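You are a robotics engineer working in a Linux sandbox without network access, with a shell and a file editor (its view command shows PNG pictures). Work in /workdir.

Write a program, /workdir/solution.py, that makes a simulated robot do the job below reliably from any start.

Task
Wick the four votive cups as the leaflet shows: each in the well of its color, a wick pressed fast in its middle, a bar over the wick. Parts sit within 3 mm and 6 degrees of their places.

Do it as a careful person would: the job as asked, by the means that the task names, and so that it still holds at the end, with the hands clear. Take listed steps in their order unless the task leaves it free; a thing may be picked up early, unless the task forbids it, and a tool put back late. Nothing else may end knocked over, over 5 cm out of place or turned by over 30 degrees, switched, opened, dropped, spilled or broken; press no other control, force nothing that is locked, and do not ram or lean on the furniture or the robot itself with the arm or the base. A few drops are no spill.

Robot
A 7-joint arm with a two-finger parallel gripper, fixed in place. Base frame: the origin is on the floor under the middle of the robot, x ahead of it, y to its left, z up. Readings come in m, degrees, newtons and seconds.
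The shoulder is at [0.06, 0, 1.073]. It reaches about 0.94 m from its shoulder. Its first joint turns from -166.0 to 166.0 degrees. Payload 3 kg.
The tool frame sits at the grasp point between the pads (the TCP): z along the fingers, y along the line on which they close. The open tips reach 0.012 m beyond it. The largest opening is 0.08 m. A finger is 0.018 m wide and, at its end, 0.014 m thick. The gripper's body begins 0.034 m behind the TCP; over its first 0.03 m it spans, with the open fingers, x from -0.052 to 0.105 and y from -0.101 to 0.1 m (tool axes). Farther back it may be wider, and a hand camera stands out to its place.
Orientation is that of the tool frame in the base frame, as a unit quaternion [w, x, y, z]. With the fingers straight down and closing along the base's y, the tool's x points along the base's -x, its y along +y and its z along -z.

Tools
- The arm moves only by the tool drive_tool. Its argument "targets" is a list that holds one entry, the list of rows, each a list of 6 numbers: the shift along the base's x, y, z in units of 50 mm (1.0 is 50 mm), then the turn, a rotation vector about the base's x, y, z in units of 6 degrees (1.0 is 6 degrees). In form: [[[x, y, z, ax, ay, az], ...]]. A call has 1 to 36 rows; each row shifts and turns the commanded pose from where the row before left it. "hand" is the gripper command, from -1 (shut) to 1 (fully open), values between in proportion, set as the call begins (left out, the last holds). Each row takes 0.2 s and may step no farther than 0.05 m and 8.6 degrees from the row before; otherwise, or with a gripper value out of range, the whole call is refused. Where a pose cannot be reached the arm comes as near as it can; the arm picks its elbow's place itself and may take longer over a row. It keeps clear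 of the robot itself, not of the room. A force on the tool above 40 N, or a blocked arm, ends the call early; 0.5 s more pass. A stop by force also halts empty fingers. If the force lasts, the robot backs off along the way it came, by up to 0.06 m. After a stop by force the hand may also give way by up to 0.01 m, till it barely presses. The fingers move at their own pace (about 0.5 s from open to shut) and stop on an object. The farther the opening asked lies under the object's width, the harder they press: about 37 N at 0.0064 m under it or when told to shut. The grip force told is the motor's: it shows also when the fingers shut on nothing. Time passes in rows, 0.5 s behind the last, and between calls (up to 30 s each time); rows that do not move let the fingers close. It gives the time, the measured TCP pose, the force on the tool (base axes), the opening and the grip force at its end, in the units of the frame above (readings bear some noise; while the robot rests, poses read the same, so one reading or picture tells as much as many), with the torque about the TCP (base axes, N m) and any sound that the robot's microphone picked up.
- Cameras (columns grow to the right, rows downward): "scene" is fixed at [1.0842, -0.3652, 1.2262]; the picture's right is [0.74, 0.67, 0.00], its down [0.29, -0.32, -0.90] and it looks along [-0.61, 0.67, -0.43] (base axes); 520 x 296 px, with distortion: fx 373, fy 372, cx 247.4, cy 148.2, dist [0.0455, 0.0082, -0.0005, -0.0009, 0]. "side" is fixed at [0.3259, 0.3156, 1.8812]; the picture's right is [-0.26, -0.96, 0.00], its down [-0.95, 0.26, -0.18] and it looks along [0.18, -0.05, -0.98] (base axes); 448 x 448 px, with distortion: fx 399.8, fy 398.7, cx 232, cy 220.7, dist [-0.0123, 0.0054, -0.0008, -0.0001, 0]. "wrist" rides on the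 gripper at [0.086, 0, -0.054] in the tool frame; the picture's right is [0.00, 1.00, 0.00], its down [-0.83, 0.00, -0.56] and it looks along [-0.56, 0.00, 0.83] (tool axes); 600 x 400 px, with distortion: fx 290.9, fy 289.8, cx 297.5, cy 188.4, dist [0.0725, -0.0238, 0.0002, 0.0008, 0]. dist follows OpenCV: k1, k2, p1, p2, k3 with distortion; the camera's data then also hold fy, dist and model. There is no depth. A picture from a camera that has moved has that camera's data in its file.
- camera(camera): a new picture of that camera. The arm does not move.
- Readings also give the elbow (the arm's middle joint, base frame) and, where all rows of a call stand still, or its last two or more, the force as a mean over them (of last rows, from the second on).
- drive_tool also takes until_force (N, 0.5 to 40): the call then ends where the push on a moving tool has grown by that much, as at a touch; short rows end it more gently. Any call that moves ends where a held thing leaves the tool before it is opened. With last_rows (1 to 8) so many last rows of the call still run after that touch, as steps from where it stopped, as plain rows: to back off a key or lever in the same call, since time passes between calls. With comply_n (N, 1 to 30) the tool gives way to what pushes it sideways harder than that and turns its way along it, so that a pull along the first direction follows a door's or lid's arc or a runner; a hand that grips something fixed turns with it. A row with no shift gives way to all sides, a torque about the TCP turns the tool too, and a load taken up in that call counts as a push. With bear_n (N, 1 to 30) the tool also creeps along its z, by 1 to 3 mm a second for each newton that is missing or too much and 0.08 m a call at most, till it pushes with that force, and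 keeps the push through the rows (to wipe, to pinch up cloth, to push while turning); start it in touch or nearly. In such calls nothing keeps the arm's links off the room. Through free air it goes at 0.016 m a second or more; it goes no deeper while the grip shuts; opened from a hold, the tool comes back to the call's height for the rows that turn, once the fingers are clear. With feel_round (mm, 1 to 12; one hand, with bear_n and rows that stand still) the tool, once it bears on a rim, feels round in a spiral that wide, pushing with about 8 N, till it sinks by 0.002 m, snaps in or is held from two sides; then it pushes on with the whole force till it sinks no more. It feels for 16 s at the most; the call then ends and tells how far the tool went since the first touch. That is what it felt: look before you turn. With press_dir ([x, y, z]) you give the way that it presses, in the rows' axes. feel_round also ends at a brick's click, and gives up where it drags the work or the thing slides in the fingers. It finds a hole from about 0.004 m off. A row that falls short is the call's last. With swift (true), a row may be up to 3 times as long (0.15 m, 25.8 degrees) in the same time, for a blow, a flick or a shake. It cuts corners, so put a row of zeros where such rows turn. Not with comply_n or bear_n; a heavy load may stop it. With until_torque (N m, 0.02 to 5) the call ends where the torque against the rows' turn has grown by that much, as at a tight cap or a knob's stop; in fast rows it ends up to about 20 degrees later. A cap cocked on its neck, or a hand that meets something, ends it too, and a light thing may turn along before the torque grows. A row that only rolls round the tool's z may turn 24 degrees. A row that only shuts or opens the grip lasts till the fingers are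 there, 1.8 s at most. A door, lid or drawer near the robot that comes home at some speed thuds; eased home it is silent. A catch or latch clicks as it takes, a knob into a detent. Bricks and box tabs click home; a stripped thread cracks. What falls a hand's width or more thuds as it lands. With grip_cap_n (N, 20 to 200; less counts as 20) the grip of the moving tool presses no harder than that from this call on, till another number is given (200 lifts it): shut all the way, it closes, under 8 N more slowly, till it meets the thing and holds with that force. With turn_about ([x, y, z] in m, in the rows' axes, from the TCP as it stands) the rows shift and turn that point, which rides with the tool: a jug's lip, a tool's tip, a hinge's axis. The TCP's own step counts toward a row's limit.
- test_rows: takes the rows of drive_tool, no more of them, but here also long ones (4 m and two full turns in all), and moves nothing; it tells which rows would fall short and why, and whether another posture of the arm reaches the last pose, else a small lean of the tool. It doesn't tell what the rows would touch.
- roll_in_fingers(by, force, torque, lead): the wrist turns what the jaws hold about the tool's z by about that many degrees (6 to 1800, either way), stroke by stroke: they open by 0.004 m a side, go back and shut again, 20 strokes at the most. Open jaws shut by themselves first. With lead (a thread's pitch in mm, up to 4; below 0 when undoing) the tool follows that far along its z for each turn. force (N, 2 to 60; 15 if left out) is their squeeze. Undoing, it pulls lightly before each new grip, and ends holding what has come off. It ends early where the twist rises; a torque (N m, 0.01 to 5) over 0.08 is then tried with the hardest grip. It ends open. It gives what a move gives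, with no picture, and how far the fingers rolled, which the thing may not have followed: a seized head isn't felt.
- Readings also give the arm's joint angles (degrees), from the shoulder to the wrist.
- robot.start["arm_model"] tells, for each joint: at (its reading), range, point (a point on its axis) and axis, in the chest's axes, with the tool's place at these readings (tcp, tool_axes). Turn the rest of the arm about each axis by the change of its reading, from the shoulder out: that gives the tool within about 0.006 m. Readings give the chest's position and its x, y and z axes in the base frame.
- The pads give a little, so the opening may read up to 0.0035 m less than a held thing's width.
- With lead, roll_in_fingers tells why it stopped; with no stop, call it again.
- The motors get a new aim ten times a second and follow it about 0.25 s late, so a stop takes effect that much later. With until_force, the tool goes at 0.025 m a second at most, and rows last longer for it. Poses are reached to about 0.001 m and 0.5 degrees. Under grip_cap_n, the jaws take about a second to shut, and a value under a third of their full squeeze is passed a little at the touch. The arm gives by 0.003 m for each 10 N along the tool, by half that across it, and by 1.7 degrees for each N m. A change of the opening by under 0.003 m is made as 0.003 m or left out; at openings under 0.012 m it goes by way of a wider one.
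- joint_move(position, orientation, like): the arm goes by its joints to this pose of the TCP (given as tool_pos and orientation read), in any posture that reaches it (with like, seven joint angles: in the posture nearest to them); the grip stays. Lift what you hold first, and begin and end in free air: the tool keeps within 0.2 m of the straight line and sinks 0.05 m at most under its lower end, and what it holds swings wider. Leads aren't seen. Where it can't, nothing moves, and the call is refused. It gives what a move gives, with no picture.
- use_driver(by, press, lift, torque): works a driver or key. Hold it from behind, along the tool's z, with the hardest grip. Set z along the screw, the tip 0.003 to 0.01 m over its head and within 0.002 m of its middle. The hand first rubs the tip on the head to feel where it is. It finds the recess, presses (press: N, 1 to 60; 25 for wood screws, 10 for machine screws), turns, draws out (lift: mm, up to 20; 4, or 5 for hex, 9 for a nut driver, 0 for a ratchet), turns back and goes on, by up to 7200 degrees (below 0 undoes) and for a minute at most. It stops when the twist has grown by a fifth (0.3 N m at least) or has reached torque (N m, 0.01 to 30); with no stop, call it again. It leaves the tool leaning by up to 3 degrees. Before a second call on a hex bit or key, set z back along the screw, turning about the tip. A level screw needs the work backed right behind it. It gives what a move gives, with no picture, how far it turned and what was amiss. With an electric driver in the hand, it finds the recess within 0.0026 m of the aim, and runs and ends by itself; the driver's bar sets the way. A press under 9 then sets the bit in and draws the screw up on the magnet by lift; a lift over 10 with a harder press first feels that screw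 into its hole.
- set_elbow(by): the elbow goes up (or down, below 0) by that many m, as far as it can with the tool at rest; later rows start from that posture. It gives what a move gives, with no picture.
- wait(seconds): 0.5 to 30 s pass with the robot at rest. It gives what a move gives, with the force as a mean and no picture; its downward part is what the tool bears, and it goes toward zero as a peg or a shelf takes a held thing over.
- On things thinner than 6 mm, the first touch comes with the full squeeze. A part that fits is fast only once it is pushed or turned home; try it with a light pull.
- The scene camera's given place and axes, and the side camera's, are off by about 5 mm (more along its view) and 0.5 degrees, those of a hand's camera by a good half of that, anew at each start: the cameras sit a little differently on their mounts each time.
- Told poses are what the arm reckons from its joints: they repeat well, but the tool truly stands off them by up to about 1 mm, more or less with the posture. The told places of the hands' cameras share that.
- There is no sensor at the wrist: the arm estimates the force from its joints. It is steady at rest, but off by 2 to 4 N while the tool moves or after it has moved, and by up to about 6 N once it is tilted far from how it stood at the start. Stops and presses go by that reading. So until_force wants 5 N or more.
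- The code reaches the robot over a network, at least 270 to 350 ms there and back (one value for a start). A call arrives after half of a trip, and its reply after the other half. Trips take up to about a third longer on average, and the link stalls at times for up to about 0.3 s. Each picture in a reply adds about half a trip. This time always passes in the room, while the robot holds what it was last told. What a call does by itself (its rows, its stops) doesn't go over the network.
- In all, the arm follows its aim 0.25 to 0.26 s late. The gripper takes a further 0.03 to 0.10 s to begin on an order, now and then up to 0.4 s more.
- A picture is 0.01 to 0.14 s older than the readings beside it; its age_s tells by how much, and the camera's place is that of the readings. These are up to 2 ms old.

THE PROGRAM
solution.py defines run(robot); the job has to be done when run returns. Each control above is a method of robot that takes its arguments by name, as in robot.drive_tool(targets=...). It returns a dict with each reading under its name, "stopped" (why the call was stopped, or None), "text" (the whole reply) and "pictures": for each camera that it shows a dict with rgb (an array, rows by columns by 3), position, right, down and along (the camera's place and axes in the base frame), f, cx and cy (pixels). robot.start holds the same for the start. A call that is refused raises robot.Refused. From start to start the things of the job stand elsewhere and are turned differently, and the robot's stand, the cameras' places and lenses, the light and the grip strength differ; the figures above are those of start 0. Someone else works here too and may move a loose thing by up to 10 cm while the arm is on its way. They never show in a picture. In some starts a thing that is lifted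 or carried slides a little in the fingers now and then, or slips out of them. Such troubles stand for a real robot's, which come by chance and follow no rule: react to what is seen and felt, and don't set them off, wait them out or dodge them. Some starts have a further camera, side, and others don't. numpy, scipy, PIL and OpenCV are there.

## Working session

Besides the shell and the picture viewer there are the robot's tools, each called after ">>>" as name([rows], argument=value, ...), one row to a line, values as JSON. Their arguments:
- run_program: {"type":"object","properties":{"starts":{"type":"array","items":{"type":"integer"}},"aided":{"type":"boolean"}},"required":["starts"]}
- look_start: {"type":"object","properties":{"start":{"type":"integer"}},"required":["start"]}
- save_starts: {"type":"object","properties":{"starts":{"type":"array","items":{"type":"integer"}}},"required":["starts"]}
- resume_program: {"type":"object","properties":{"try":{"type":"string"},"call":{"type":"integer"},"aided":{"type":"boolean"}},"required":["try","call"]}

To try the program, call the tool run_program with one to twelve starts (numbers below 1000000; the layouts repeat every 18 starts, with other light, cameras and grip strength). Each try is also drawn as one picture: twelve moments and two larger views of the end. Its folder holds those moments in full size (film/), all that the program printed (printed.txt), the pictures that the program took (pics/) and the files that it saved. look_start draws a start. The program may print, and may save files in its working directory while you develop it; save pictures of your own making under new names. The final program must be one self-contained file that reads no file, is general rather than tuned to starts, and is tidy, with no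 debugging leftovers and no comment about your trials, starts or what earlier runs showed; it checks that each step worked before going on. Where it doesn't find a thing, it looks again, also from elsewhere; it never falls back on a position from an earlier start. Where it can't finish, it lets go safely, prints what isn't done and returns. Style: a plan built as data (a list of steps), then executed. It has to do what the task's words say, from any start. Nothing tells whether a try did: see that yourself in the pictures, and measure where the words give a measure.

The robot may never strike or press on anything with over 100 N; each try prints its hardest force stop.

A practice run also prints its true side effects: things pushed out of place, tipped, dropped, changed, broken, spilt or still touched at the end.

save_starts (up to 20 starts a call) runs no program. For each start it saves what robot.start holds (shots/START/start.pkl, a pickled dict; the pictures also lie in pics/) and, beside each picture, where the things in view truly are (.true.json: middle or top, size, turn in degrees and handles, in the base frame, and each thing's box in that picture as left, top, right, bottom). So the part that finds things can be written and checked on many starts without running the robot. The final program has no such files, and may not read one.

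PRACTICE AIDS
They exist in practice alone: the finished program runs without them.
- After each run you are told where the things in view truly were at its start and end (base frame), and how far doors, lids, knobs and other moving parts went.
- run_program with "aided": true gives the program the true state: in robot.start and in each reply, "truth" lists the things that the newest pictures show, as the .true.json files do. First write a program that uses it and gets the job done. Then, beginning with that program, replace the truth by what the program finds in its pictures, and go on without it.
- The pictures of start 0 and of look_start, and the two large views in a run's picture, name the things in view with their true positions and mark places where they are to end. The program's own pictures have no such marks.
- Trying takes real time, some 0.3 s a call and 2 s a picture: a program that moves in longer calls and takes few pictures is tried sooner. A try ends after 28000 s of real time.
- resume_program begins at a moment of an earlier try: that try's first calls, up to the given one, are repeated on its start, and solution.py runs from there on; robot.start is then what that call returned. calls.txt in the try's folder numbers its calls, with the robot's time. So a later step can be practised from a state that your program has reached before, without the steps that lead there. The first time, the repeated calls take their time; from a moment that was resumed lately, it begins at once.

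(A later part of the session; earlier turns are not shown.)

```bash
cd /workdir && cat dev/exp11.py dev/t36.py dev/t28.py dev/t29.py dev/ds.py dev/t35.py; ls runs | tail -40 | tr '\n' ' '
```

```text
# ---- bench: how the arm follows small commands, seen by the camera
def run(robot):
    a=Arm(robot); out=open('trials.txt','w'); s=stance_at([0.128,0.572,0.95],84)
    a.follow(sweep(a.stance,s)+sweep(s,stance_at([0.128,0.572,0.80],84),0.02))
    a.drive([],rest=5); p0=a.place; aim=np.zeros(3); v0=View(a.picture(),np.zeros(6),0.08); P=pose_at([0.128,0.572],0.76,-6)
    P=measure('plate',v0,P,FREE,(0.006,0.006,0))[0]; pts=carry(grid(np.linspace(-.1,.1,200),np.linspace(-.06,.06,120),0),P); pts=pts[v0.shows(pts)]; c0=v0.colours(pts)[:,1]; last=np.zeros(3); T=turn([0,0,-84])
    def go(tag,d,n=1,rest=2,**k):
        nonlocal aim,last
        d=T.T@np.array(d,float)/1000; aim=aim+d; a.drive([(d/n,np.zeros(3))]*n,rest=rest,**k); v=View(a.picture(),np.zeros(6),0.08); v.place,v.axes=v0.place,v0.axes
        def r(x): e=v.colours(pts-x/1000)[:,1]-c0; return e-e.mean()
        last=least_squares(r,aim*1000+1e-3,diff_step=None,x_scale=1,jac=lambda x:np.stack([(r(x+0.1*e)-r(x-0.1*e))/0.2 for e in np.eye(3)],1),max_nfev=8).x
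        out.write('%s aim %s told-aim %s seen-aim %s F %s\n'%(tag,np.round(T@aim*1000,2),np.round(T@(a.place-p0-aim)*1000,1),np.round(T@(last-aim*1000),2),np.round(T@a.reading['force'],1))); out.flush()
    for i in range(12): go('z',[0,0,0.25])
    for i in range(8): go('z',[0,0,-0.25])
    for i in range(8): go('y',[0,0.25,0])
    for i in range(8): go('x',[0.25,0,0])
    for s in(2,4):
        for i in range(3): go('up',[0,0,s]); go('dn',[0,0,-s])
import json,sys,numpy as np,cv2
sys.path[:0]=['.','dev']
import ds
out=[]
for s,c in ((154,'white'),(154,'red'),(165,'blue'),(155,'white')):
    d=f'runs/051_start{s}'; r=[json.loads(l.split(' GENTLE ')[1]) for l in open(d+'/out.txt') if ' GENTLE ' in l and c in l][0]
    es=[e for e in ds.entries(d) if e['n']<=r['n']][-3:]
    row=[]
    for e in es:
        im=ds.picture(e['file'])['rgb']; row.append(cv2.resize(im[290:400,258:338],None,fx=3,fy=3,interpolation=cv2.INTER_CUBIC))
    out.append(np.concatenate(row,1))
cv2.imwrite('/tmp/a.png',np.concatenate([np.concatenate(out[:2],1),np.concatenate(out[2:],1)],0)[...,::-1])
import glob,json,sys,collections,re,numpy as np
P=[]; J=[]
for d in sorted(glob.glob(f'runs/{sys.argv[1]}_*')):
    s=int(d.split('start')[1]); L=open(d+'/out.txt').read().split('\n'); last={}; bar={}; miss=None; end=None
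    for l in L:
        if ' PULL ' in l: r=json.loads(l.split(' PULL ')[1]); r['s']=s; r['ok']=r['z']>0.7535; P.append(r); last.setdefault(r['c'],[]).append(r)
        if ' miss ' in l: miss=l.split(' miss ')[1]
        if 'BAR SEATED' in l: bar[l.split()[-4]]=(miss,l[l.index('['):])
        if 'JOB END' in l: end=l.split()[0]
    print(s,'end',end)
    try: T=[json.loads(l) for l in open(d+'/trials.txt')]
    except Exception: T=[]
    for t in T:
        e=t[5]; J.append(t[1]); print('   ',t[0],'FAST' if t[1] else 'LOOSE' if t[2] else 'lost',len(last.get(t[0],[])),'tries; wick',np.round((np.subtract(e[3],e[1]))[:2]*1000),'bar',bar.get(t[0]),last[t[0]][-1]['z'] if t[0] in last else '')
print(sum(J),len(J))
def tab(name,key):
    D=collections.defaultdict(list)
    for r in P: D[key(r)].append(r['ok'])
    print(name,' | '.join('%s: %d/%d'%(k,sum(v),len(v)) for k,v in sorted(D.items())))
tab('depth,quick',lambda r:(r['depth'],bool(r['quick']))); tab('seen',lambda r:r['seen']); tab('tilt',lambda r:r['tilt']); tab('start',lambda r:r['s']); tab('steps',lambda r:len(r['F'])-2)
tab('F',lambda r:round(sum(r['F'][1:-1])))
import sys,glob,json,re,cv2,numpy as np
sys.path[:0]=['.','dev']
from sol import *; import ds
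tiles={True:[],False:[]}
for d in sorted(glob.glob('runs/050*')):
    E={l['n']:l for l in ds.entries(d)}; T={t[0]:t for t in map(json.loads,open(d+'/trials.txt'))}; mount=np.array(json.load(open(d+'/mount.json')))
    for l in open(d+'/out.txt'):
        m=re.search(r'#(\d+)\s+BAR SEATED (\w+)',l)
        if m and m[2] in T and T[m[2]][2]:
            e=E[int(m[1])]; p=ds.picture(e['file']); v=View(p,mount,e['opening']); c=v.project(np.array([[*e['tool_pos'][:2],0.813]]))[0].astype(int)
            im=cv2.resize(p['rgb'][c[1]-45:c[1]+20,c[0]-22:c[0]+23],None,fx=3,fy=3,interpolation=cv2.INTER_CUBIC); cv2.putText(im,d[-3:]+m[2][0],(2,12),0,0.45,(255,0,0),1); tiles[T[m[2]][1]].append(im)
rows=[]
for k in(True,False):
    t=tiles[k][:20]; t+=[0*t[0]]*(20-len(t)); rows+=[np.hstack(t[:10]),np.hstack(t[10:])]
cv2.imwrite('/tmp/a.png',np.vstack(rows)[...,::-1])
import json,glob,numpy as np,cv2
def entries(run):
    L=json.load(open(run+'/log.json')); fs=sorted(f for f in glob.glob(run+'/pics/*_wrist.png') if '/000_' not in f); fs.sort(key=lambda f:int(f.split('/')[-1].split('_')[0]))
    assert len(L)==len(fs),(run,len(L),len(fs))
    for l,f in zip(L,fs): l['file']=f
    return L
def picture(f):
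    d=json.load(open(f.replace('.png','.json'))); d['rgb']=cv2.imread(f)[...,::-1].copy(); return d
RUNS=sorted(glob.glob('runs/033_*')+glob.glob('runs/034_*')+glob.glob('runs/016_*'))
def things(run):
    T={}
    for l in entries(run):
        if l['tag'] in('survey','plate'):
            for t in l['truth']: T[(t['name'],tuple(np.round(t['centre'],2)))]=t
    return list(T.values())
import glob,json,sys,collections,numpy as np
T=[]
for d in sorted(glob.glob(f'runs/{sys.argv[1]}_*')):
    for l in open(d+'/trials.txt'): T.append(dict(json.loads(l),s=int(d.split('start')[1])))
def tab(name,key,sel=lambda r:True):
    D=collections.defaultdict(list)
    for r in filter(sel,T): D[key(r)].append(r['ok'])
    print(name,' | '.join('%s: %d/%d'%(k,sum(v),len(v)) for k,v in sorted(D.items())))
tab('m',lambda r:(r['m'],r['fresh'])); tab('dx',lambda r:r['dx'],lambda r:'dx' in r); tab('T',lambda r:tuple(r['T'])); tab('s',lambda r:r['s'])
for ok in (0,1):
    print('ok' if ok else 'broken')
    for r in T:
        if 'dx' in r and r['ok']==ok: print(r['s'],r['c'][0],r['m'][0],int(r['fresh']),'e',np.round(np.subtract(r['drift'],r['miss'])[:2],1),np.round(np.subtract(r['back'],r['miss'])[:2],1),'off',np.round(r['off'][:2],1),'z %.1f'%r['held'][2],end=' || ')
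    print()
049_start138 049_start139 049_start140 049_start141 050_start142 050_start143 050_start144 050_start145 050_start146 050_start147 050_start148 050_start149 050_start150 050_start151 050_start152 050_start153 051_start154 051_start155 051_start156 051_start157 051_start158 051_start159 051_start160 051_start161 051_start162 051_start163 051_start164 051_start165 052_start145 052_start148 052_start154 052_start155 052_start156 052_start157 052_start159 052_start160 052_start161 052_start162 052_start164 052_start165 
```

```bash
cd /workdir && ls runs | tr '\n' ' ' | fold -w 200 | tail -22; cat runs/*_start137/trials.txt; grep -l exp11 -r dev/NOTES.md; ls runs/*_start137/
```

```text
002_start3 003_start3 004_start3 005_start3 006_start3 007_start3 008_start3 009_start3 010_start3 011_start3 012_start3 013_start3 014_start3 015_start20 015_start21 016_start20 016_start21 017_start
20 018_start20 019_start20 020_start3 021_start3 022_start3 023_start3 024_start3 025_start3 026_start21 027_start21 028_start21 029_start21 030_start3 031_start21 032_start3 033_start36 033_start37 0
33_start38 033_start40 033_start41 033_start42 033_start43 033_start44 033_start45 034_start46 034_start47 034_start48 034_start49 034_start50 034_start51 034_start52 034_start53 035_start54 035_start
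58 035_start59 035_start68 036_start58 037_start72 037_start76 037_start77 037_start80 037_start85 037_start86 038_start74 038_start76 038_start80 038_start83 038_start84 038_start88 039_start72 039_s
tart74 039_start76 039_start80 039_start86 040_start72 040_start74 040_start75 040_start76 040_start82 040_start83 040_start84 040_start86 040_start88 040_start92 041_start72 041_start74 041_start76 0
41_start82 041_start86 041_start92 042_start108 042_start109 042_start110 042_start111 042_start112 042_start113 042_start114 042_start115 042_start116 042_start117 042_start118 042_start119 043_start
120 043_start121 043_start122 043_start123 043_start124 043_start125 043_start126 043_start127 043_start128 043_start129 043_start130 043_start131 044_start120 044_start122 044_start126 044_start131 0
45_start120 045_start121 045_start122 045_start124 045_start126 045_start128 046_start132 046_start133 046_start134 046_start135 046_start136 046_start137 046_start138 046_start139 046_start140 046_st
art141 047_start137 048_start137 049_start132 049_start133 049_start134 049_start135 049_start136 049_start137 049_start138 049_start139 049_start140 049_start141 050_start142 050_start143 050_start14
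4 050_start145 050_start146 050_start147 050_start148 050_start149 050_start150 050_start151 050_start152 050_start153 051_start154 051_start155 051_start156 051_start157 051_start158 051_start159 051
_start160 051_start161 051_start162 051_start163 051_start164 051_start165 052_start145 052_start148 052_start154 052_start155 052_start156 052_start157 052_start159 052_start160 052_start161 052_star
t162 052_start164 052_start165 z aim [ 0.    0.   -0.25] err [0.  0.  0.2] rot [0. 0. 0.] F [-0.6 -1.   1.1] elbow [0. 0. 0.]
z aim [ 0.   0.  -0.5] err [0.  0.  0.5] rot [0. 0. 0.] F [-0.4 -1.1  1.2] elbow [0. 0. 0.]
z aim [ 0.    0.   -0.75] err [0.  0.  0.8] rot [0. 0. 0.] F [-0.6 -1.   1.1] elbow [0. 0. 0.]
z aim [ 0.  0. -1.] err [-0.1 -0.1 -0.2] rot [0. 0. 0.] F [-0.2 -0.3  1.1] elbow [ 1.2 -0.3  0.1]
z aim [ 0.    0.   -1.25] err [-0.1 -0.1  0.1] rot [0. 0. 0.] F [-0.2 -0.5  1.2] elbow [ 1.2 -0.3  0.1]
z aim [ 0.   0.  -1.5] err [-0.1 -0.1  0.3] rot [0. 0. 0.] F [-0.3 -0.4  1.1] elbow [ 1.2 -0.3  0.1]
z aim [ 0.    0.   -1.75] err [-0.1 -0.1  0.6] rot [0. 0. 0.] F [-0.2 -0.5  1.1] elbow [ 1.2 -0.3  0.1]
z aim [ 0.  0. -2.] err [-0.1 -0.1  0.8] rot [0. 0. 0.] F [-0.3 -0.5  1.1] elbow [ 1.2 -0.3  0.1]
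z aim [ 0.    0.   -2.25] err [ 0.1 -0.   0.2] rot [0. 0. 0.] F [ 0.  -0.7  2. ] elbow [ 1.4 -0.5 -1. ]
z aim [ 0.   0.  -2.5] err [ 0.1 -0.   0.5] rot [0. 0. 0.] F [ 0.  -0.7  2. ] elbow [ 1.4 -0.5 -1. ]
z aim [ 0.    0.   -2.75] err [ 0.1 -0.   0.7] rot [0. 0. 0.] F [ 0.  -0.7  2. ] elbow [ 1.4 -0.5 -1. ]
z aim [ 0.  0. -3.] err [ 0.1 -0.   1. ] rot [0. 0. 0.] F [ 0.  -0.7  2. ] elbow [ 1.4 -0.5 -1. ]
z aim [ 0.    0.   -3.25] err [ 0.1 -0.   1.2] rot [0. 0. 0.] F [ 0.  -0.7  1.9] elbow [ 1.4 -0.5 -1. ]
z aim [ 0.   0.  -3.5] err [ 0.  -0.1  0.6] rot [0. 0. 0.] F [-0.1 -0.1  1.8] elbow [ 1.4 -0.5 -1. ]
wait aim [ 0.   0.  -3.5] err [ 0.  -0.1  0.6] rot [0. 0. 0.] F [-0.1  0.   1.9] elbow [ 1.4 -0.5 -1. ]
wait aim [ 0.   0.  -3.5] err [ 0.  -0.1  0.6] rot [0. 0. 0.] F [-0.1  0.   2. ] elbow [ 1.4 -0.5 -1. ]
wait aim [ 0.   0.  -3.5] err [ 0.  -0.1  0.6] rot [0. 0. 0.] F [-0.1  0.   1.9] elbow [ 1.4 -0.5 -1. ]
x aim [ 0.25  0.   -3.5 ] err [-0.2 -0.1  0.6] rot [0. 0. 0.] F [-0.1  0.   2. ] elbow [ 1.4 -0.5 -1. ]
x aim [ 0.5  0.  -3.5] err [-0.5 -0.1  0.6] rot [0. 0. 0.] F [-0.1  0.   2. ] elbow [ 1.4 -0.5 -1. ]
x aim [ 0.75  0.   -3.5 ] err [-0.  -0.   0.6] rot [0. 0. 0.] F [-1.  -0.6  0.9] elbow [ 2.7 -1.  -0.9]
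x aim [ 1.   0.  -3.5] err [-0.3 -0.   0.6] rot [0. 0. 0.] F [-1.1 -0.4  1. ] elbow [ 2.7 -1.  -0.9]
x aim [ 1.25 -0.   -3.5 ] err [-0.5 -0.   0.6] rot [0. 0. 0.] F [-1.2 -0.5  1. ] elbow [ 2.7 -1.  -0.9]
x aim [ 1.5 -0.  -3.5] err [0.2 0.1 0.5] rot [0. 0. 0.] F [-1.5 -1.1  0.4] elbow [ 2.7 -0.9 -1.8]
x aim [ 1.75 -0.   -3.5 ] err [-0.1  0.1  0.5] rot [0. 0. 0.] F [-1.4 -1.   0.4] elbow [ 2.7 -0.9 -1.8]
x aim [ 2.  -0.  -3.5] err [-0.3  0.1  0.5] rot [0. 0. 0.] F [-1.4 -1.   0.3] elbow [ 2.7 -0.9 -1.8]
x aim [ 2.25 -0.   -3.5 ] err [-0.6  0.1  0.5] rot [0. 0. 0.] F [-1.5 -1.1  0.3] elbow [ 2.7 -0.9 -1.8]
x aim [ 2.5 -0.  -3.5] err [-0.1 -0.1  0.7] rot [0. 0. 0.] F [-1.  -0.9 -0.1] elbow [ 3.6 -0.4 -1.9]
y aim [ 2.5   0.25 -3.5 ] err [-0.1 -0.4  0.7] rot [0. 0. 0.] F [-1.  -0.8  0. ] elbow [ 3.6 -0.4 -1.9]
y aim [ 2.5  0.5 -3.5] err [-0.1 -0.6  0.7] rot [0. 0. 0.] F [-1.  -0.7 -0.1] elbow [ 3.6 -0.4 -1.9]
y aim [ 2.5   0.75 -3.5 ] err [-0.1 -0.9  0.7] rot [0. 0. 0.] F [-0.9 -0.8 -0.1] elbow [ 3.6 -0.4 -1.9]
y aim [ 2.5  1.  -3.5] err [-0.1 -0.1  0.7] rot [0. 0. 0.] F [-1.1 -1.5 -0.4] elbow [ 3.6 -0.4 -1.9]
y aim [ 2.5   1.25 -3.5 ] err [-0.2 -0.5  0.7] rot [0. 0. 0.] F [-1.2 -1.4 -0.3] elbow [ 3.6 -0.4 -1.9]
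y aim [ 2.5  1.5 -3.5] err [-0.2 -0.7  0.7] rot [0. 0. 0.] F [-1.2 -1.4 -0.3] elbow [ 3.6 -0.4 -1.9]
y aim [ 2.5   1.75 -3.5 ] err [-0.2 -1.   0.7] rot [0. 0. 0.] F [-1.1 -1.3 -0.4] elbow [ 3.6 -0.4 -1.9]
y aim [ 2.5  2.  -3.5] err [-0.2 -1.2  0.7] rot [0. 0. 0.] F [-1.1 -1.3 -0.3] elbow [ 3.6 -0.4 -1.9]
y aim [ 2.5   2.25 -3.5 ] err [-0.6 -0.2  0.6] rot [0. 0. 0.] F [-0.9 -1.7 -0.3] elbow [ 3.6 -0.4 -1.9]
y aim [ 2.5  2.5 -3.5] err [-0.6 -0.5  0.5] rot [0. 0. 0.] F [-0.9 -1.6 -0.3] elbow [ 3.6 -0.4 -1.9]
up aim [ 2.5  2.5 -2. ] err [-0.6 -0.5  0.4] rot [0. 0. 0.] F [-1.1 -1.5 -0.9] elbow [ 2.3 -0.  -1. ]
dn aim [ 2.5  2.5 -3.5] err [-0.6 -0.6  0.6] rot [0. 0. 0.] F [-1.1 -1.7 -0.2] elbow [ 3.6 -0.3 -1.9]
up aim [ 2.5  2.5 -2. ] err [-0.6 -0.7  0.2] rot [0. 0. 0.] F [-1.  -1.3 -0.9] elbow [ 2.2  0.1 -0.9]
dn aim [ 2.5  2.5 -3.5] err [-0.6 -0.6  0.5] rot [0. 0. 0.] F [-0.6 -1.4  0. ] elbow [ 3.6 -0.3 -1.9]
up aim [ 2.5  2.5 -2. ] err [-0.8 -0.6  0.4] rot [0. 0. 0.] F [-0.4 -1.3 -0.5] elbow [ 2.2  0.1 -0.9]
dn aim [ 2.5  2.5 -3.5] err [-0.7 -0.4  0.8] rot [0. 0. 0.] F [-0.2 -1.  -0.2] elbow [ 3.4 -0.2 -2. ]
up aim [ 2.5  2.5 -1. ] err [-0.7 -0.6  0.9] rot [0. 0. 0.] F [-0.2 -1.1 -1. ] elbow [ 2.3 -0.  -0.8]
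dn aim [ 2.5  2.5 -3.5] err [-0.4 -0.7  0.8] rot [0. 0. 0.] F [-0.2 -0.8  0.1] elbow [ 3.7 -0.2 -1.8]
up aim [ 2.5  2.5 -1. ] err [-0.5 -0.7  0.5] rot [0. 0. 0.] F [ 0.1 -1.6 -1.7] elbow [ 2.2 -0.  -0.8]
dn aim [ 2.5  2.5 -3.5] err [-0.6 -0.6  1. ] rot [0. 0. 0.] F [ 0.3 -1.2 -0.4] elbow [ 2.8 -0.8 -2. ]
up aim [ 2.5  2.5 -1. ] err [-0.5 -0.6  0.6] rot [0. 0. 0.] F [-0.1 -0.8 -1.8] elbow [ 2.2 -0.  -0.9]
dn aim [ 2.5  2.5 -3.5] err [-0.6 -0.6  0.8] rot [0. 0. 0.] F [-0.2 -0.9 -0.2] elbow [ 2.7 -0.6 -1.8]
up aim [2.5 2.5 0.5] err [-0.5 -0.7  1. ] rot [-0.1 -0.1 -0. ] F [-0.8 -0.9 -1.4] elbow [ 1.5 -0.4  0.1]
dn aim [ 2.5  2.5 -3.5] err [-0.4 -0.6  0.2] rot [-0.1  0.1  0. ] F [-0.3 -1.   0.6] elbow [ 3.9 -0.4 -2. ]
up aim [2.5 2.5 0.5] err [-0.6 -0.6  0.2] rot [-0.1  0.1  0. ] F [-0.7 -1.3 -0.8] elbow [ 1.4 -0.4 -1. ]
dn aim [ 2.5  2.5 -3.5] err [-0.7 -0.6  1. ] rot [-0.1  0.1  0. ] F [-0.9 -1.1  0.7] elbow [ 2.6 -0.7 -1.9]
up aim [2.5 2.5 0.5] err [-0.4 -0.7  0.9] rot [-0.1  0.1  0. ] F [-1.  -1.4 -0.7] elbow [ 1.6 -0.4 -0.8]
dn aim [ 2.5  2.5 -3.5] err [-0.4 -0.7  0.9] rot [-0.1  0.1  0. ] F [-1.  -0.6  0.3] elbow [ 3.6 -0.5 -1.9]
up aim [2.5 2.5 6.5] err [-0.6 -0.8  0.3] rot [-0.1  0.1  0. ] F [-1.5 -0.4 -1. ] elbow [-0.7 -0.5  1. ]
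dn aim [ 2.5  2.5 -3.5] err [-0.5 -0.5  0.9] rot [-0.1  0.1  0. ] F [-0.4 -1.6  2.3] elbow [ 2.7 -0.9 -1.9]
up aim [2.5 2.5 6.5] err [-0.7 -0.6  0.9] rot [-0.1  0.1  0. ] F [-0.8 -1.5 -1.9] elbow [-1.3  0.2  1. ]
dn aim [ 2.5  2.5 -3.5] err [-0.5 -0.8  0.9] rot [-0.1  0.1  0. ] F [-0.3 -0.1  0.1] elbow [ 2.8 -0.9 -1.9]
up aim [2.5 2.5 6.5] err [-0.5 -0.8  0.9] rot [-0.1  0.1  0. ] F [-0.4 -0.3 -0.8] elbow [-0.8 -0.7  1.1]
dn aim [ 2.5  2.5 -3.5] err [-0.4 -0.6  0.6] rot [-0.1  0.1  0. ] F [-1.2 -0.3  0.2] elbow [ 2.8 -0.7 -1.9]
upslow aim [2.5 2.5 6.5] err [-0.5 -0.7  0.8] rot [-0.1  0.1  0. ] F [-1.4 -0.4 -2.1] elbow [-0.9 -0.8  1.1]
dnslow aim [ 2.5  2.5 -3.5] err [-0.2 -0.6  0.7] rot [-0.1  0.1  0. ] F [-0.6 -1.   0. ] elbow [ 3.3 -1.8 -1.9]
upslow aim [2.5 2.5 6.5] err [-0.7 -0.6  1.1] rot [-0.1  0.1  0. ] F [-0.2 -0.7 -2.3] elbow [-0.7 -0.6  1.1]
dnslow aim [ 2.5  2.5 -3.5] err [-0.5 -0.6  0.6] rot [-0.1  0.1  0. ] F [ 0.  -0.8  0.8] elbow [ 3.2 -1.8 -2.1]
upslow aim [2.5 2.5 6.5] err [-0.8 -0.7  0.5] rot [-0.1  0.1  0. ] F [-0.2  0.2 -2.4] elbow [-0.8 -0.5  1.2]
dnslow aim [ 2.5  2.5 -3.5] err [-0.1 -0.7  0.4] rot [-0.1  0.1  0. ] F [-0.2 -1.8  1.2] elbow [ 3.3 -1.8 -1.9]
wait aim [ 2.5  2.5 -3.5] err [-0.1 -0.7  0.5] rot [-0.1  0.1  0. ] F [-0.3 -1.9  1.3] elbow [ 3.3 -1.8 -1.9]
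wait aim [ 2.5  2.5 -3.5] err [-0.1 -0.7  0.5] rot [-0.1  0.1  0. ] F [-0.3 -1.9  1.3] elbow [ 3.3 -1.8 -1.9]
wait aim [ 2.5  2.5 -3.5] err [-0.1 -0.7  0.5] rot [-0.1  0.1  0. ] F [-0.4 -1.9  1.2] elbow [ 3.3 -1.8 -1.9]
zu aim [ 2.5   2.5  -3.75] err [-0.1 -0.7  0.7] rot [-0.1  0.1  0. ] F [-0.3 -1.9  1.2] elbow [ 3.3 -1.8 -1.9]
zu aim [ 2.5  2.5 -4. ] err [-0.1 -0.7  1. ] rot [-0.1  0.1  0. ] F [-0.3 -1.9  1.2] elbow [ 3.3 -1.8 -1.9]
zu aim [ 2.5   2.5  -4.25] err [-0.1 -0.7  1.2] rot [-0.1  0.1  0. ] F [-0.3 -1.9  1.3] elbow [ 3.3 -1.8 -1.9]
zu aim [ 2.5  2.5 -4.5] err [-0.3 -0.5  0.5] rot [-0.1  0.1  0. ] F [-0.1 -2.   1.5] elbow [ 4.3 -1.  -1.7]
zu aim [ 2.5   2.5  -4.75] err [-0.2 -0.6  0.9] rot [-0.1  0.1  0. ] F [-0.3 -2.1  1.4] elbow [ 4.3 -1.  -1.7]
zu aim [ 2.5  2.5 -5. ] err [-0.2 -0.6  1.1] rot [-0.1  0.1  0. ] F [-0.2 -2.1  1.4] elbow [ 4.3 -1.  -1.7]
zu aim [ 2.5   2.5  -5.25] err [-0.2 -0.6  1.4] rot [-0.1  0.1  0. ] F [-0.2 -2.1  1.3] elbow [ 4.3 -1.  -1.7]
zu aim [ 2.5  2.5 -5.5] err [-0.2 -0.6  1.6] rot [-0.1  0.1  0. ] F [-0.2 -2.   1.4] elbow [ 4.3 -1.  -1.7]
z aim [0.   0.   0.25] told-aim [ 0.   0.  -0.2] seen-aim [ 0.01 -0.03 -0.24] F [-0.3  0.1 -0.5]
z aim [0.  0.  0.5] told-aim [ 0.   0.  -0.5] seen-aim [ 0.01 -0.02 -0.49] F [-0.3  0.1 -0.4]
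z aim [0.   0.   0.75] told-aim [ 0.   0.  -0.8] seen-aim [ 0.01 -0.   -0.75] F [-0.3  0.1 -0.4]
z aim [0. 0. 1.] told-aim [ 0.  0. -1.] seen-aim [ 0.   -0.   -0.99] F [-0.3 -0.  -0.4]
z aim [0.   0.   1.25] told-aim [ 0.3 -0.2 -0.3] seen-aim [ 0.01 -0.   -0.29] F [-0.3 -0.4 -0.9]
z aim [0.  0.  1.5] told-aim [ 0.3 -0.2 -0.6] seen-aim [ 0.01 -0.02 -0.51] F [-0.2 -0.4 -1. ]
z aim [0.   0.   1.75] told-aim [ 0.3 -0.2 -0.8] seen-aim [ 0.01 -0.02 -0.76] F [-0.2 -0.4 -0.9]
z aim [0. 0. 2.] told-aim [ 0.3 -0.2 -1.1] seen-aim [ 0.01 -0.01 -1.02] F [-0.2 -0.4 -0.9]
z aim [0.   0.   2.25] told-aim [ 0.3 -0.2 -1.3] seen-aim [ 0.01 -0.01 -1.27] F [-0.3 -0.4 -0.9]
z aim [0.  0.  2.5] told-aim [ 0.1 -0.3 -0.5] seen-aim [ 0.01 -0.04 -0.56] F [-0.1 -0.4 -1.3]
z aim [0.   0.   2.75] told-aim [ 0.1 -0.3 -0.7] seen-aim [ 0.03 -0.02 -0.78] F [ 0.1 -0.5 -1.2]
z aim [0. 0. 3.] told-aim [ 0.1 -0.3 -1. ] seen-aim [ 0.03 -0.04 -1.03] F [-0.  -0.5 -1.2]
z aim [0.   0.   2.75] told-aim [ 0.1 -0.3 -0.7] seen-aim [ 0.03 -0.02 -0.79] F [-0.1 -0.4 -1.3]
z aim [0.  0.  2.5] told-aim [ 0.1 -0.3 -0.5] seen-aim [ 0.03 -0.03 -0.53] F [-0.  -0.5 -1.2]
z aim [0.   0.   2.25] told-aim [ 0.1 -0.3 -0.2] seen-aim [ 0.03 -0.04 -0.29] F [ 0.  -0.4 -1.2]
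z aim [0. 0. 2.] told-aim [ 0.1  0.  -1.3] seen-aim [ 0.04 -0.04 -0.99] F [-0.2 -0.4 -0.4]
z aim [0.   0.   1.75] told-aim [ 0.1  0.  -1. ] seen-aim [ 0.03 -0.03 -0.75] F [-0.1 -0.5 -0.3]
z aim [0.  0.  1.5] told-aim [ 0.1  0.  -0.8] seen-aim [ 0.03 -0.03 -0.5 ] F [-0.1 -0.5 -0.4]
z aim [0.   0.   1.25] told-aim [ 0.1  0.  -0.5] seen-aim [ 0.03 -0.05 -0.25] F [-0.1 -0.5 -0.4]
z aim [0. 0. 1.] told-aim [ 0.1  0.  -0.3] seen-aim [ 0.03 -0.05 -0.  ] F [-0.1 -0.5 -0.5]
y aim [0.   0.25 1.  ] told-aim [ 0.1 -0.2 -0.3] seen-aim [ 0.03 -0.29  0.  ] F [-0.2 -0.5 -0.5]
y aim [0.  0.5 1. ] told-aim [ 0.2  0.2 -0.1] seen-aim [ 0.25  0.39 -0.02] F [-0.7 -0.9 -0.9]
y aim [0.   0.75 1.  ] told-aim [ 0.2 -0.  -0.1] seen-aim [0.25 0.12 0.01] F [-0.6 -0.9 -0.9]
y aim [0. 1. 1.] told-aim [ 0.2 -0.3  0. ] seen-aim [ 0.25 -0.12  0.01] F [-0.6 -0.9 -0.9]
y aim [0.   1.25 1.  ] told-aim [ 0.2 -0.5 -0.1] seen-aim [ 0.25 -0.37  0.02] F [-0.7 -0.8 -0.9]
y aim [0.  1.5 1. ] told-aim [-0.6 -0.4  0. ] seen-aim [-0.71 -0.42  0.05] F [-0.4 -0.8 -0.9]
y aim [0.   1.75 1.  ] told-aim [-0.3  0.2 -0.3] seen-aim [-0.52  0.22  0.06] F [-0.5 -1.  -0.3]
y aim [0. 2. 1.] told-aim [-0.3 -0.1 -0.2] seen-aim [-0.51 -0.04  0.09] F [-0.6 -1.1 -0.3]
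x aim [0.25 2.   1.  ] told-aim [-0.5 -0.1 -0.2] seen-aim [-0.76 -0.04  0.08] F [-0.5 -0.9 -0.3]
x aim [0.5 2.  1. ] told-aim [-0.8 -0.1 -0.2] seen-aim [-1.01 -0.03  0.09] F [-0.6 -1.  -0.2]
x aim [0.75 2.   1.  ] told-aim [-0.2 -0.2 -0.1] seen-aim [-0.31 -0.29  0.07] F [-0.8 -0.3 -0.5]
x aim [1. 2. 1.] told-aim [-0.4 -0.2  0. ] seen-aim [-0.55 -0.29  0.08] F [-0.9 -0.3 -0.5]
x aim [1.25 2.   1.  ] told-aim [-0.6 -0.2  0. ] seen-aim [-0.8  -0.27  0.08] F [-0.8 -0.3 -0.4]
x aim [1.5 2.  1. ] told-aim [-0.9 -0.2  0. ] seen-aim [-1.05 -0.27  0.08] F [-0.9 -0.4 -0.4]
x aim [1.75 2.   1.  ] told-aim [-1.1 -0.2  0. ] seen-aim [-1.3  -0.26  0.08] F [-0.9 -0.4 -0.5]
x aim [2. 2. 1.] told-aim [-0.3 -0.3 -0.1] seen-aim [-0.62 -0.48  0.  ] F [-1.3 -0.3 -0.5]
up aim [2. 2. 3.] told-aim [-0.5 -0.4 -0.5] seen-aim [-0.54 -0.45 -0.55] F [-1.1 -0.4 -1.1]
dn aim [2. 2. 1.] told-aim [-0.5 -0.5 -0.6] seen-aim [-0.59 -0.5  -0.46] F [-0.7 -1.4 -0.1]
up aim [2. 2. 3.] told-aim [-0.4 -0.4 -0.8] seen-aim [-0.56 -0.45 -0.59] F [-1.2 -0.8 -1.5]
dn aim [2. 2. 1.] told-aim [-0.5 -0.5 -0.6] seen-aim [-0.57 -0.51 -0.44] F [-0.8 -0.9 -0.2]
up aim [2. 2. 3.] told-aim [-0.6 -0.4 -0.4] seen-aim [-0.55 -0.48 -0.58] F [-1.4 -0.7 -1.2]
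dn aim [2. 2. 1.] told-aim [-0.5 -0.4 -0.7] seen-aim [-0.55 -0.54 -0.42] F [-0.3 -1.  -0.2]
up aim [2. 2. 5.] told-aim [-0.6 -0.4 -0.7] seen-aim [-0.6  -0.47 -0.73] F [-1.4 -0.3 -1.1]
dn aim [2. 2. 1.] told-aim [-0.5 -0.5 -0.8] seen-aim [-0.66 -0.54 -0.55] F [-0.4  0.2 -0.1]
up aim [2. 2. 5.] told-aim [-0.4 -0.3 -0.5] seen-aim [-0.61 -0.5  -0.76] F [-1.  -0.2 -1.3]
dn aim [2. 2. 1.] told-aim [-0.7 -0.5 -0.7] seen-aim [-0.68 -0.53 -0.54] F [-0.4  0.8  0.9]
up aim [2. 2. 5.] told-aim [-0.5 -0.5 -0.3] seen-aim [-0.65 -0.45 -0.39] F [-0.7  0.3 -1.6]
dn aim [2. 2. 1.] told-aim [-0.4 -0.1 -0.5] seen-aim [-0.55 -0.3  -0.41] F [-0.8  0.  -0.2]
{"kind": "top", "k": 1, "F": [[-0.1, -0.2, -0.2], [0.3, -0.1, -0.4], [0.6, 0.3, 1.9], [0.6, 0.6, 1.4], [0.1, 0.6, 0.6], [-0.5, 0.8, -0.4], [0.3, 0.9, 1.4], [0.9, -0.1, 1.8]], "z": 0.8403, "lean": -1, "ok": false, "seen": false, "y": 0.53, "yh": 0.08, "q": [0.93, 1.0], "back": 2, "op": 0.0014, "tilt": 0, "off": [1.0, -1.0], "bar": false, "t": 157.1}
{"kind": "top", "k": 0, "F": [[-0.9, -0.5, 0.5], [-0.5, -0.2, 0.2], [-0.4, -0.6, 0.3], [-0.4, -0.5, 2.3], [-1.0, -0.4, 4.9]], "z": 0.8449, "lean": 0, "ok": false, "seen": false, "y": 0.02, "yh": -0.06, "q": [1.0, 0.93], "back": 2, "op": 0.0014, "tilt": 0, "off": [0.0, -1.0], "bar": false, "t": 178.8}
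{"kind": "top", "k": 1, "F": [[0.2, 1.6, 0.7], [0.7, 1.9, -0.2], [0.9, 1.8, 0.7], [0.6, 1.8, 3.0]], "z": 0.8455, "lean": -2, "ok": true, "seen": true, "y": 0.39, "yh": -0.04, "q": [0.93, 1.0], "back": 3, "op": 0.0014, "tilt": 0, "off": [0.0, 1.0], "bar": false, "t": 201.2}
{"kind": "again", "prev": 3, "ok": true, "seen": false, "y": 0.34, "yh": -0.03, "q": [0.86, 0.93], "back": 2, "op": 0.0014, "tilt": 0, "off": [0.0, 1.0], "bar": false, "t": 210.3}
{"kind": "again", "prev": 2, "ok": true, "seen": true, "y": 0.46, "yh": -0.02, "q": [0.93, 1.0], "back": 2, "op": 0.0014, "tilt": 0, "off": [0.0, 1.0], "bar": false, "t": 219.4}
{"kind": "again", "prev": 2, "ok": false, "seen": false, "y": 0.48, "yh": -0.02, "q": [0.93, 1.0], "back": 2, "op": 0.0014, "tilt": 0, "off": [0.0, 1.0], "bar": false, "t": 228.5}
{"kind": "top", "k": -1, "F": [[0.3, 0.1, 0.3], [0.6, -1.0, 0.2], [1.1, -0.2, -0.3], [0.9, -0.4, 2.8]], "z": 0.8449, "lean": 0, "ok": true, "seen": true, "y": 0.86, "yh": 0.13, "q": [1.0, 1.0], "back": 3, "op": 0.0014, "tilt": 0, "off": [0.0, 1.0], "bar": false, "t": 250.9}
{"kind": "again", "prev": 3, "ok": true, "seen": true, "y": 0.25, "yh": 0.02, "q": [0.85, 1.0], "back": 3, "op": 0.0014, "tilt": 0, "off": [0.0, 1.0], "bar": false, "t": 259.9}
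{"kind": "again", "prev": 3, "ok": true, "seen": true, "y": 0.24, "yh": 0.07, "q": [0.85, 1.0], "back": 3, "op": 0.0014, "tilt": 0, "off": [0.0, 1.0], "bar": false, "t": 269.2}
{"kind": "again", "prev": 3, "ok": true, "seen": true, "y": 0.23, "yh": 0.04, "q": [0.85, 1.0], "back": 3, "op": 0.0014, "tilt": 0, "off": [0.0, 0.0], "bar": false, "t": 280.3}
{"kind": "crush", "ok": false, "seen": false, "y": 0.18, "yh": 0.0, "q": [0.78, 1.0], "back": 2, "op": 0.0014, "tilt": 0, "off": [0.0, 0.0], "bar": false, "t": 293.6}
{"kind": "top", "k": 1, "F": [[0.1, 0.9, -0.4], [-0.3, 0.6, -0.6], [0.4, 0.3, 0.3], [0.2, 0.5, 2.2]], "z": 0.8449, "lean": 0, "ok": false, "seen": false, "y": -0.31, "yh": 0.04, "q": [1.0, 1.0], "back": 2, "op": 0.0014, "tilt": 0, "off": [0.0, 1.0], "bar": false, "t": 317.0}
{"kind": "top", "k": -1, "F": [[0.7, -0.2, 0.2], [0.9, -0.2, -0.2], [0.8, -0.7, 0.9], [1.1, -0.3, 2.5], [1.1, 0.1, 4.7]], "z": 0.8449, "lean": -1, "ok": false, "seen": false, "y": -0.34, "yh": 0.03, "q": [1.0, 1.0], "back": 2, "op": 0.0014, "tilt": 0, "off": [1.0, 0.0], "bar": false, "t": 338.8}
{"kind": "top", "k": 0, "F": [[0.4, 0.1, 0.4], [0.4, 0.4, 0.9], [0.2, 0.5, 1.5]], "z": 0.8455, "lean": -1, "ok": true, "seen": true, "y": -0.36, "yh": 0.08, "q": [1.0, 1.0], "back": 2, "op": 0.0014, "tilt": 0, "off": [0.0, 0.0], "bar": false, "t": 359.6}
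{"kind": "again", "prev": 2, "ok": true, "seen": true, "y": 0.19, "yh": 0.08, "q": [0.85, 1.0], "back": 3, "op": 0.0014, "tilt": 0, "off": [1.0, 0.0], "bar": false, "t": 368.9}
{"kind": "again", "prev": 3, "ok": true, "seen": true, "y": 0.39, "yh": 0.12, "q": [0.86, 1.0], "back": 3, "op": 0.0014, "tilt": 0, "off": [1.0, 0.0], "bar": false, "t": 378.3}
{"kind": "again", "prev": 3, "ok": true, "seen": true, "y": -0.82, "yh": 0.04, "q": [0.78, 1.0], "back": 2, "op": 0.0014, "tilt": 0, "off": [1.0, 1.0], "bar": false, "t": 389.0}
{"kind": "crush", "ok": false, "seen": false, "y": -0.58, "yh": 0.1, "q": [0.93, 1.0], "back": 2, "op": 0.0014, "tilt": 0, "off": [0.0, 0.0], "bar": false, "t": 403.9}
{"kind": "top", "k": 1, "F": [[-0.2, 0.6, 1.3], [-0.5, 0.3, 1.0], [-0.7, 0.5, 1.0], [0.2, 0.5, 2.6]], "z": 0.8451, "lean": 0, "ok": false, "seen": false, "y": -0.49, "yh": -0.0, "q": [1.0, 0.93], "back": 2, "op": 0.0014, "tilt": 0, "off": [0.0, 0.0], "bar": false, "t": 426.2}
{"kind": "top", "k": 1, "F": [[0.9, 0.7, -0.6], [0.6, 1.4, -0.7], [-0.6, 1.1, -0.6], [-0.8, 0.8, 1.5]], "z": 0.8451, "lean": 0, "ok": false, "seen": false, "y": 0.1, "yh": 0.0, "q": [1.0, 1.0], "back": 2, "op": 0.0014, "tilt": 0, "off": [0.0, 0.0], "bar": false, "t": 448.5}
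{"kind": "top", "k": 2, "F": [[-0.1, 0.9, -0.8], [-0.1, 2.0, -1.6], [0.4, 0.8, -0.8], [0.2, 1.7, 0.9]], "z": 0.845, "lean": -1, "ok": false, "seen": false, "y": -0.59, "yh": 0.07, "q": [0.93, 1.0], "back": 2, "op": 0.0014, "tilt": 0, "off": [-1.0, -1.0], "bar": false, "t": 471.7}
{"kind": "top", "k": 1, "F": [[-0.1, 0.5, -0.2], [-0.5, 1.7, 0.0], [-0.4, 1.4, -0.1], [-0.2, 1.1, 1.6], [-0.5, 1.9, 0.2], [-0.8, 2.2, 0.4], [2.1, 0.9, 3.0], [0.6, 1.2, -0.2]], "z": 0.8404, "lean": 1, "ok": false, "seen": false, "y": 0.47, "yh": 0.09, "q": [0.86, 1.0], "back": 2, "op": 0.0014, "tilt": 0, "off": [1.0, 0.0], "bar": false, "t": 497.7}
{"kind": "top", "k": -1, "F": [[0.1, 0.5, -0.3], [-0.4, 0.0, 0.2], [-0.4, -0.1, 0.4], [-0.1, -0.5, 0.8], [-0.1, 0.4, 1.6], [0.2, -0.5, 0.8], [0.5, 0.4, 1.6], [0.3, -1.2, 1.6]], "z": 0.841, "lean": 0, "ok": false, "seen": false, "y": -0.13, "yh": -0.05, "q": [1.0, 1.0], "back": 2, "op": 0.0014, "tilt": 0, "off": [1.0, 0.0], "bar": false, "t": 525.3}
{"kind": "top", "k": 0, "F": [[0.4, 0.6, 0.6], [0.3, 0.8, 0.8], [0.3, 0.9, 1.0], [0.4, 0.9, 2.3], [0.8, 0.7, 5.6]], "z": 0.8445, "lean": 2, "ok": false, "seen": false, "y": -0.7, "yh": 0.02, "q": [1.0, 1.0], "back": 2, "op": 0.0014, "tilt": 0, "off": [0.0, 0.0], "bar": false, "t": 548.8}
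{"kind": "top", "k": 2, "F": [[0.5, -0.4, 0.0], [-1.0, 1.6, -0.9], [-1.3, 1.7, -0.6], [-0.6, 0.3, 1.0], [-0.9, 0.9, 1.4], [-0.4, 0.5, 2.7]], "z": 0.8423, "lean": 2, "ok": false, "seen": false, "y": -0.38, "yh": -0.01, "q": [1.0, 1.0], "back": 2, "op": 0.0014, "tilt": 0, "off": [0.0, 1.0], "bar": false, "t": 574.8}
{"kind": "top", "k": -1, "F": [[-0.2, 0.4, -0.2], [-0.5, 0.0, 0.9]], "z": 0.8464, "lean": 1, "ok": false, "seen": false, "y": 0.2, "yh": -0.02, "q": [1.0, 1.0], "back": 2, "op": 0.0014, "tilt": 0, "off": [0.0, 0.0], "bar": false, "t": 594.1}
{"kind": "top", "k": 0, "F": [[0.3, 0.1, 0.6], [0.8, 0.4, 1.5]], "z": 0.8465, "lean": 2, "ok": false, "seen": false, "y": -0.18, "yh": 0.04, "q": [0.93, 1.0], "back": 2, "op": 0.0014, "tilt": 0, "off": [0.0, 0.0], "bar": false, "t": 613.6}
{"kind": "top", "k": 1, "F": [[-0.2, -0.0, 0.4], [-0.1, -0.6, 1.5]], "z": 0.8457, "lean": 0, "ok": false, "seen": false, "y": -0.84, "yh": -0.01, "q": [1.0, 0.93], "back": 2, "op": 0.0014, "tilt": 0, "off": [0.0, 0.0], "bar": false, "t": 634.3}
{"kind": "top", "k": 0, "F": [[-0.2, 0.8, 0.7], [-0.7, 0.8, 1.4], [-0.0, 1.1, 1.7]], "z": 0.8451, "lean": 0, "ok": false, "seen": false, "y": -0.58, "yh": 0.03, "q": [1.0, 1.0], "back": 2, "op": 0.0014, "tilt": 0, "off": [0.0, 0.0], "bar": false, "t": 655.2}
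{"kind": "top", "k": 0, "F": [[0.4, 0.3, -0.1], [0.2, 0.0, -0.1], [0.4, -0.2, 0.3], [0.4, -0.2, 2.1]], "z": 0.8448, "lean": 1, "ok": false, "seen": false, "y": -0.61, "yh": 0.03, "q": [1.0, 1.0], "back": 2, "op": 0.0014, "tilt": 0, "off": [0.0, 0.0], "bar": false, "t": 678.5}
{"kind": "top", "k": -1, "F": [[0.2, 0.2, -0.6], [0.9, 1.1, -0.8], [-0.4, 1.0, -0.3], [-0.2, 1.3, 1.4], [-0.8, 0.6, 3.5]], "z": 0.8445, "lean": 2, "ok": false, "seen": false, "y": 0.1, "yh": -0.01, "q": [1.0, 1.0], "back": 2, "op": 0.0014, "tilt": 0, "off": [0.0, 0.0], "bar": false, "t": 701.9}
{"kind": "top", "k": 1, "F": [[0.2, 0.4, -0.1], [0.3, -0.1, -0.8], [-0.5, 0.0, -0.9], [-0.5, -0.5, 0.1], [0.2, -1.2, 3.1]], "z": 0.8445, "lean": 2, "ok": false, "seen": false, "y": -0.5, "yh": 0.03, "q": [0.93, 1.0], "back": 2, "op": 0.0014, "tilt": 0, "off": [0.0, -1.0], "bar": false, "t": 725.4}
{"kind": "top", "k": 0, "F": [[-0.6, 0.2, -0.2], [-1.1, 0.1, 0.0], [-1.4, 0.1, 1.3], [-1.5, 0.1, 3.1], [-2.0, -0.1, 6.0]], "z": 0.8449, "lean": 1, "ok": true, "seen": true, "y": 0.29, "yh": 0.01, "q": [0.86, 1.0], "back": 3, "op": 0.0014, "tilt": 0, "off": [0.0, 0.0], "bar": false, "t": 749.1}
{"kind": "bar", "ok": false, "seen": false, "y": -0.61, "yh": 0.41, "q": [0.7, 0.69], "back": 2, "op": 0.0014, "tilt": 0, "off": [-1.0, -1.0], "bar": true, "t": 813.2}
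{"kind": "top", "k": 2, "F": [[0.1, 0.8, 0.1], [0.3, 0.9, 0.6], [0.2, 0.6, 1.1], [0.8, -0.1, -0.8], [1.5, 1.3, -0.1], [0.2, 1.4, 1.2], [0.8, 1.7, 1.1], [0.8, 1.6, 1.2]], "z": 0.8406, "lean": -1, "ok": false, "seen": false, "y": -1.18, "yh": 0.27, "q": [0.92, 0.97], "back": 2, "op": 0.0014, "tilt": 0, "off": [0.0, -1.0], "bar": true, "t": 842.0}
{"kind": "top", "k": 0, "F": [[-0.3, 0.8, 0.0], [-0.6, 1.2, -0.6], [-0.7, 1.2, -0.3], [-0.9, 0.8, 1.9]], "z": 0.8449, "lean": 1, "ok": false, "seen": false, "y": 0.94, "yh": 0.33, "q": [0.97, 0.98], "back": 2, "op": 0.0014, "tilt": 0, "off": [1.0, 0.0], "bar": true, "t": 864.3}
{"kind": "top", "k": 1, "F": [[1.2, 0.2, 0.9], [1.1, 1.4, 1.1], [0.5, 2.2, 2.1], [1.1, 1.4, 1.5], [1.0, 1.5, 1.8], [1.7, 1.8, 1.6], [1.2, 1.7, 1.9], [1.4, 1.7, 2.2]], "z": 0.8403, "lean": 0, "ok": false, "seen": false, "y": -0.1, "yh": 0.31, "q": [0.99, 0.83], "back": 2, "op": 0.0014, "tilt": 0, "off": [1.0, 0.0], "bar": true, "t": 891.4}
{"kind": "top", "k": 1, "F": [[-1.3, 0.3, 0.1], [0.6, 0.2, 0.2], [-0.3, 1.1, -0.5], [-0.5, 1.1, -0.3], [-1.1, 1.2, 0.0], [0.4, -0.2, 3.3]], "z": 0.8421, "lean": 2, "ok": false, "seen": false, "y": -0.27, "yh": 0.33, "q": [0.99, 0.76], "back": 2, "op": 0.0014, "tilt": 0, "off": [0.0, 0.0], "bar": true, "t": 915.7}
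{"kind": "top", "k": -1, "F": [[0.2, 0.2, -0.7], [0.6, -0.3, -0.2], [0.6, 0.3, 0.1], [1.1, 0.2, 0.3], [1.1, 0.2, 1.4], [0.3, 0.4, 0.8], [0.3, 0.7, 1.0], [0.9, -0.2, 0.2]], "z": 0.8402, "lean": 0, "ok": false, "seen": false, "y": 1.12, "yh": 0.38, "q": [0.62, 0.97], "back": 2, "op": 0.0014, "tilt": 0, "off": [1.0, 0.0], "bar": true, "t": 943.4}
{"kind": "top", "k": 1, "F": [[-0.8, -0.3, -0.4], [-1.2, -0.1, -0.5], [-1.9, 0.3, -1.0], [-2.4, 0.9, 0.6], [-1.3, 0.6, -0.4], [-1.4, 0.9, -0.6], [-0.8, 0.1, 0.7], [-1.7, 0.6, -0.1]], "z": 0.8399, "lean": 1, "ok": false, "seen": false, "y": -0.54, "yh": 0.32, "q": [0.97, 0.96], "back": 2, "op": 0.0014, "tilt": 0, "off": [1.0, 0.0], "bar": true, "t": 971.0}
{"kind": "top", "k": 2, "F": [[1.2, 0.7, 1.0], [0.9, 0.4, 0.1], [0.5, 0.1, -0.2], [0.8, 0.9, 1.3], [0.9, 0.5, 3.1]], "z": 0.8444, "lean": 1, "ok": false, "seen": false, "y": -0.12, "yh": 0.21, "q": [0.99, 0.97], "back": 2, "op": 0.0014, "tilt": 0, "off": [0.0, 0.0], "bar": true, "t": 995.6}
{"kind": "top", "k": 0, "F": [[-0.3, 0.4, 0.5], [-0.2, 0.3, 0.8], [-0.3, 0.6, 1.5], [-0.3, 0.6, 3.0]], "z": 0.8456, "lean": -2, "ok": false, "seen": false, "y": -0.55, "yh": -0.26, "q": [0.98, 0.77], "back": 2, "op": 0.0014, "tilt": 0, "off": [1.0, 0.0], "bar": true, "t": 1017.8}
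{"kind": "top", "k": 1, "F": [[-0.4, -0.1, 0.4], [0.1, 0.3, 0.9], [-0.5, 0.7, 1.7], [-0.0, 1.6, 2.5], [-0.6, 1.0, 4.0], [-1.2, 1.2, 6.1]], "z": 0.845, "lean": 0, "ok": false, "seen": false, "y": -0.04, "yh": -0.38, "q": [0.48, 0.96], "back": 2, "op": 0.0014, "tilt": 0, "off": [0.0, 0.0], "bar": true, "t": 1041.0}
runs/046_start137/:
aim.json
calls.txt
film
film.png
log.json
mount.json
out.txt
pics
printed.txt
solution.py

runs/047_start137/:
calls.txt
film
film.png
out.txt
pics
printed.txt
solution.py
trials.txt

runs/048_start137/:
calls.txt
film
film.png
out.txt
pics
printed.txt
solution.py
trials.txt

runs/049_start137/:
aim.json
calls.txt
film
film.png
log.json
mount.json
out.txt
pics
printed.txt
solution.py
trials.txt
```

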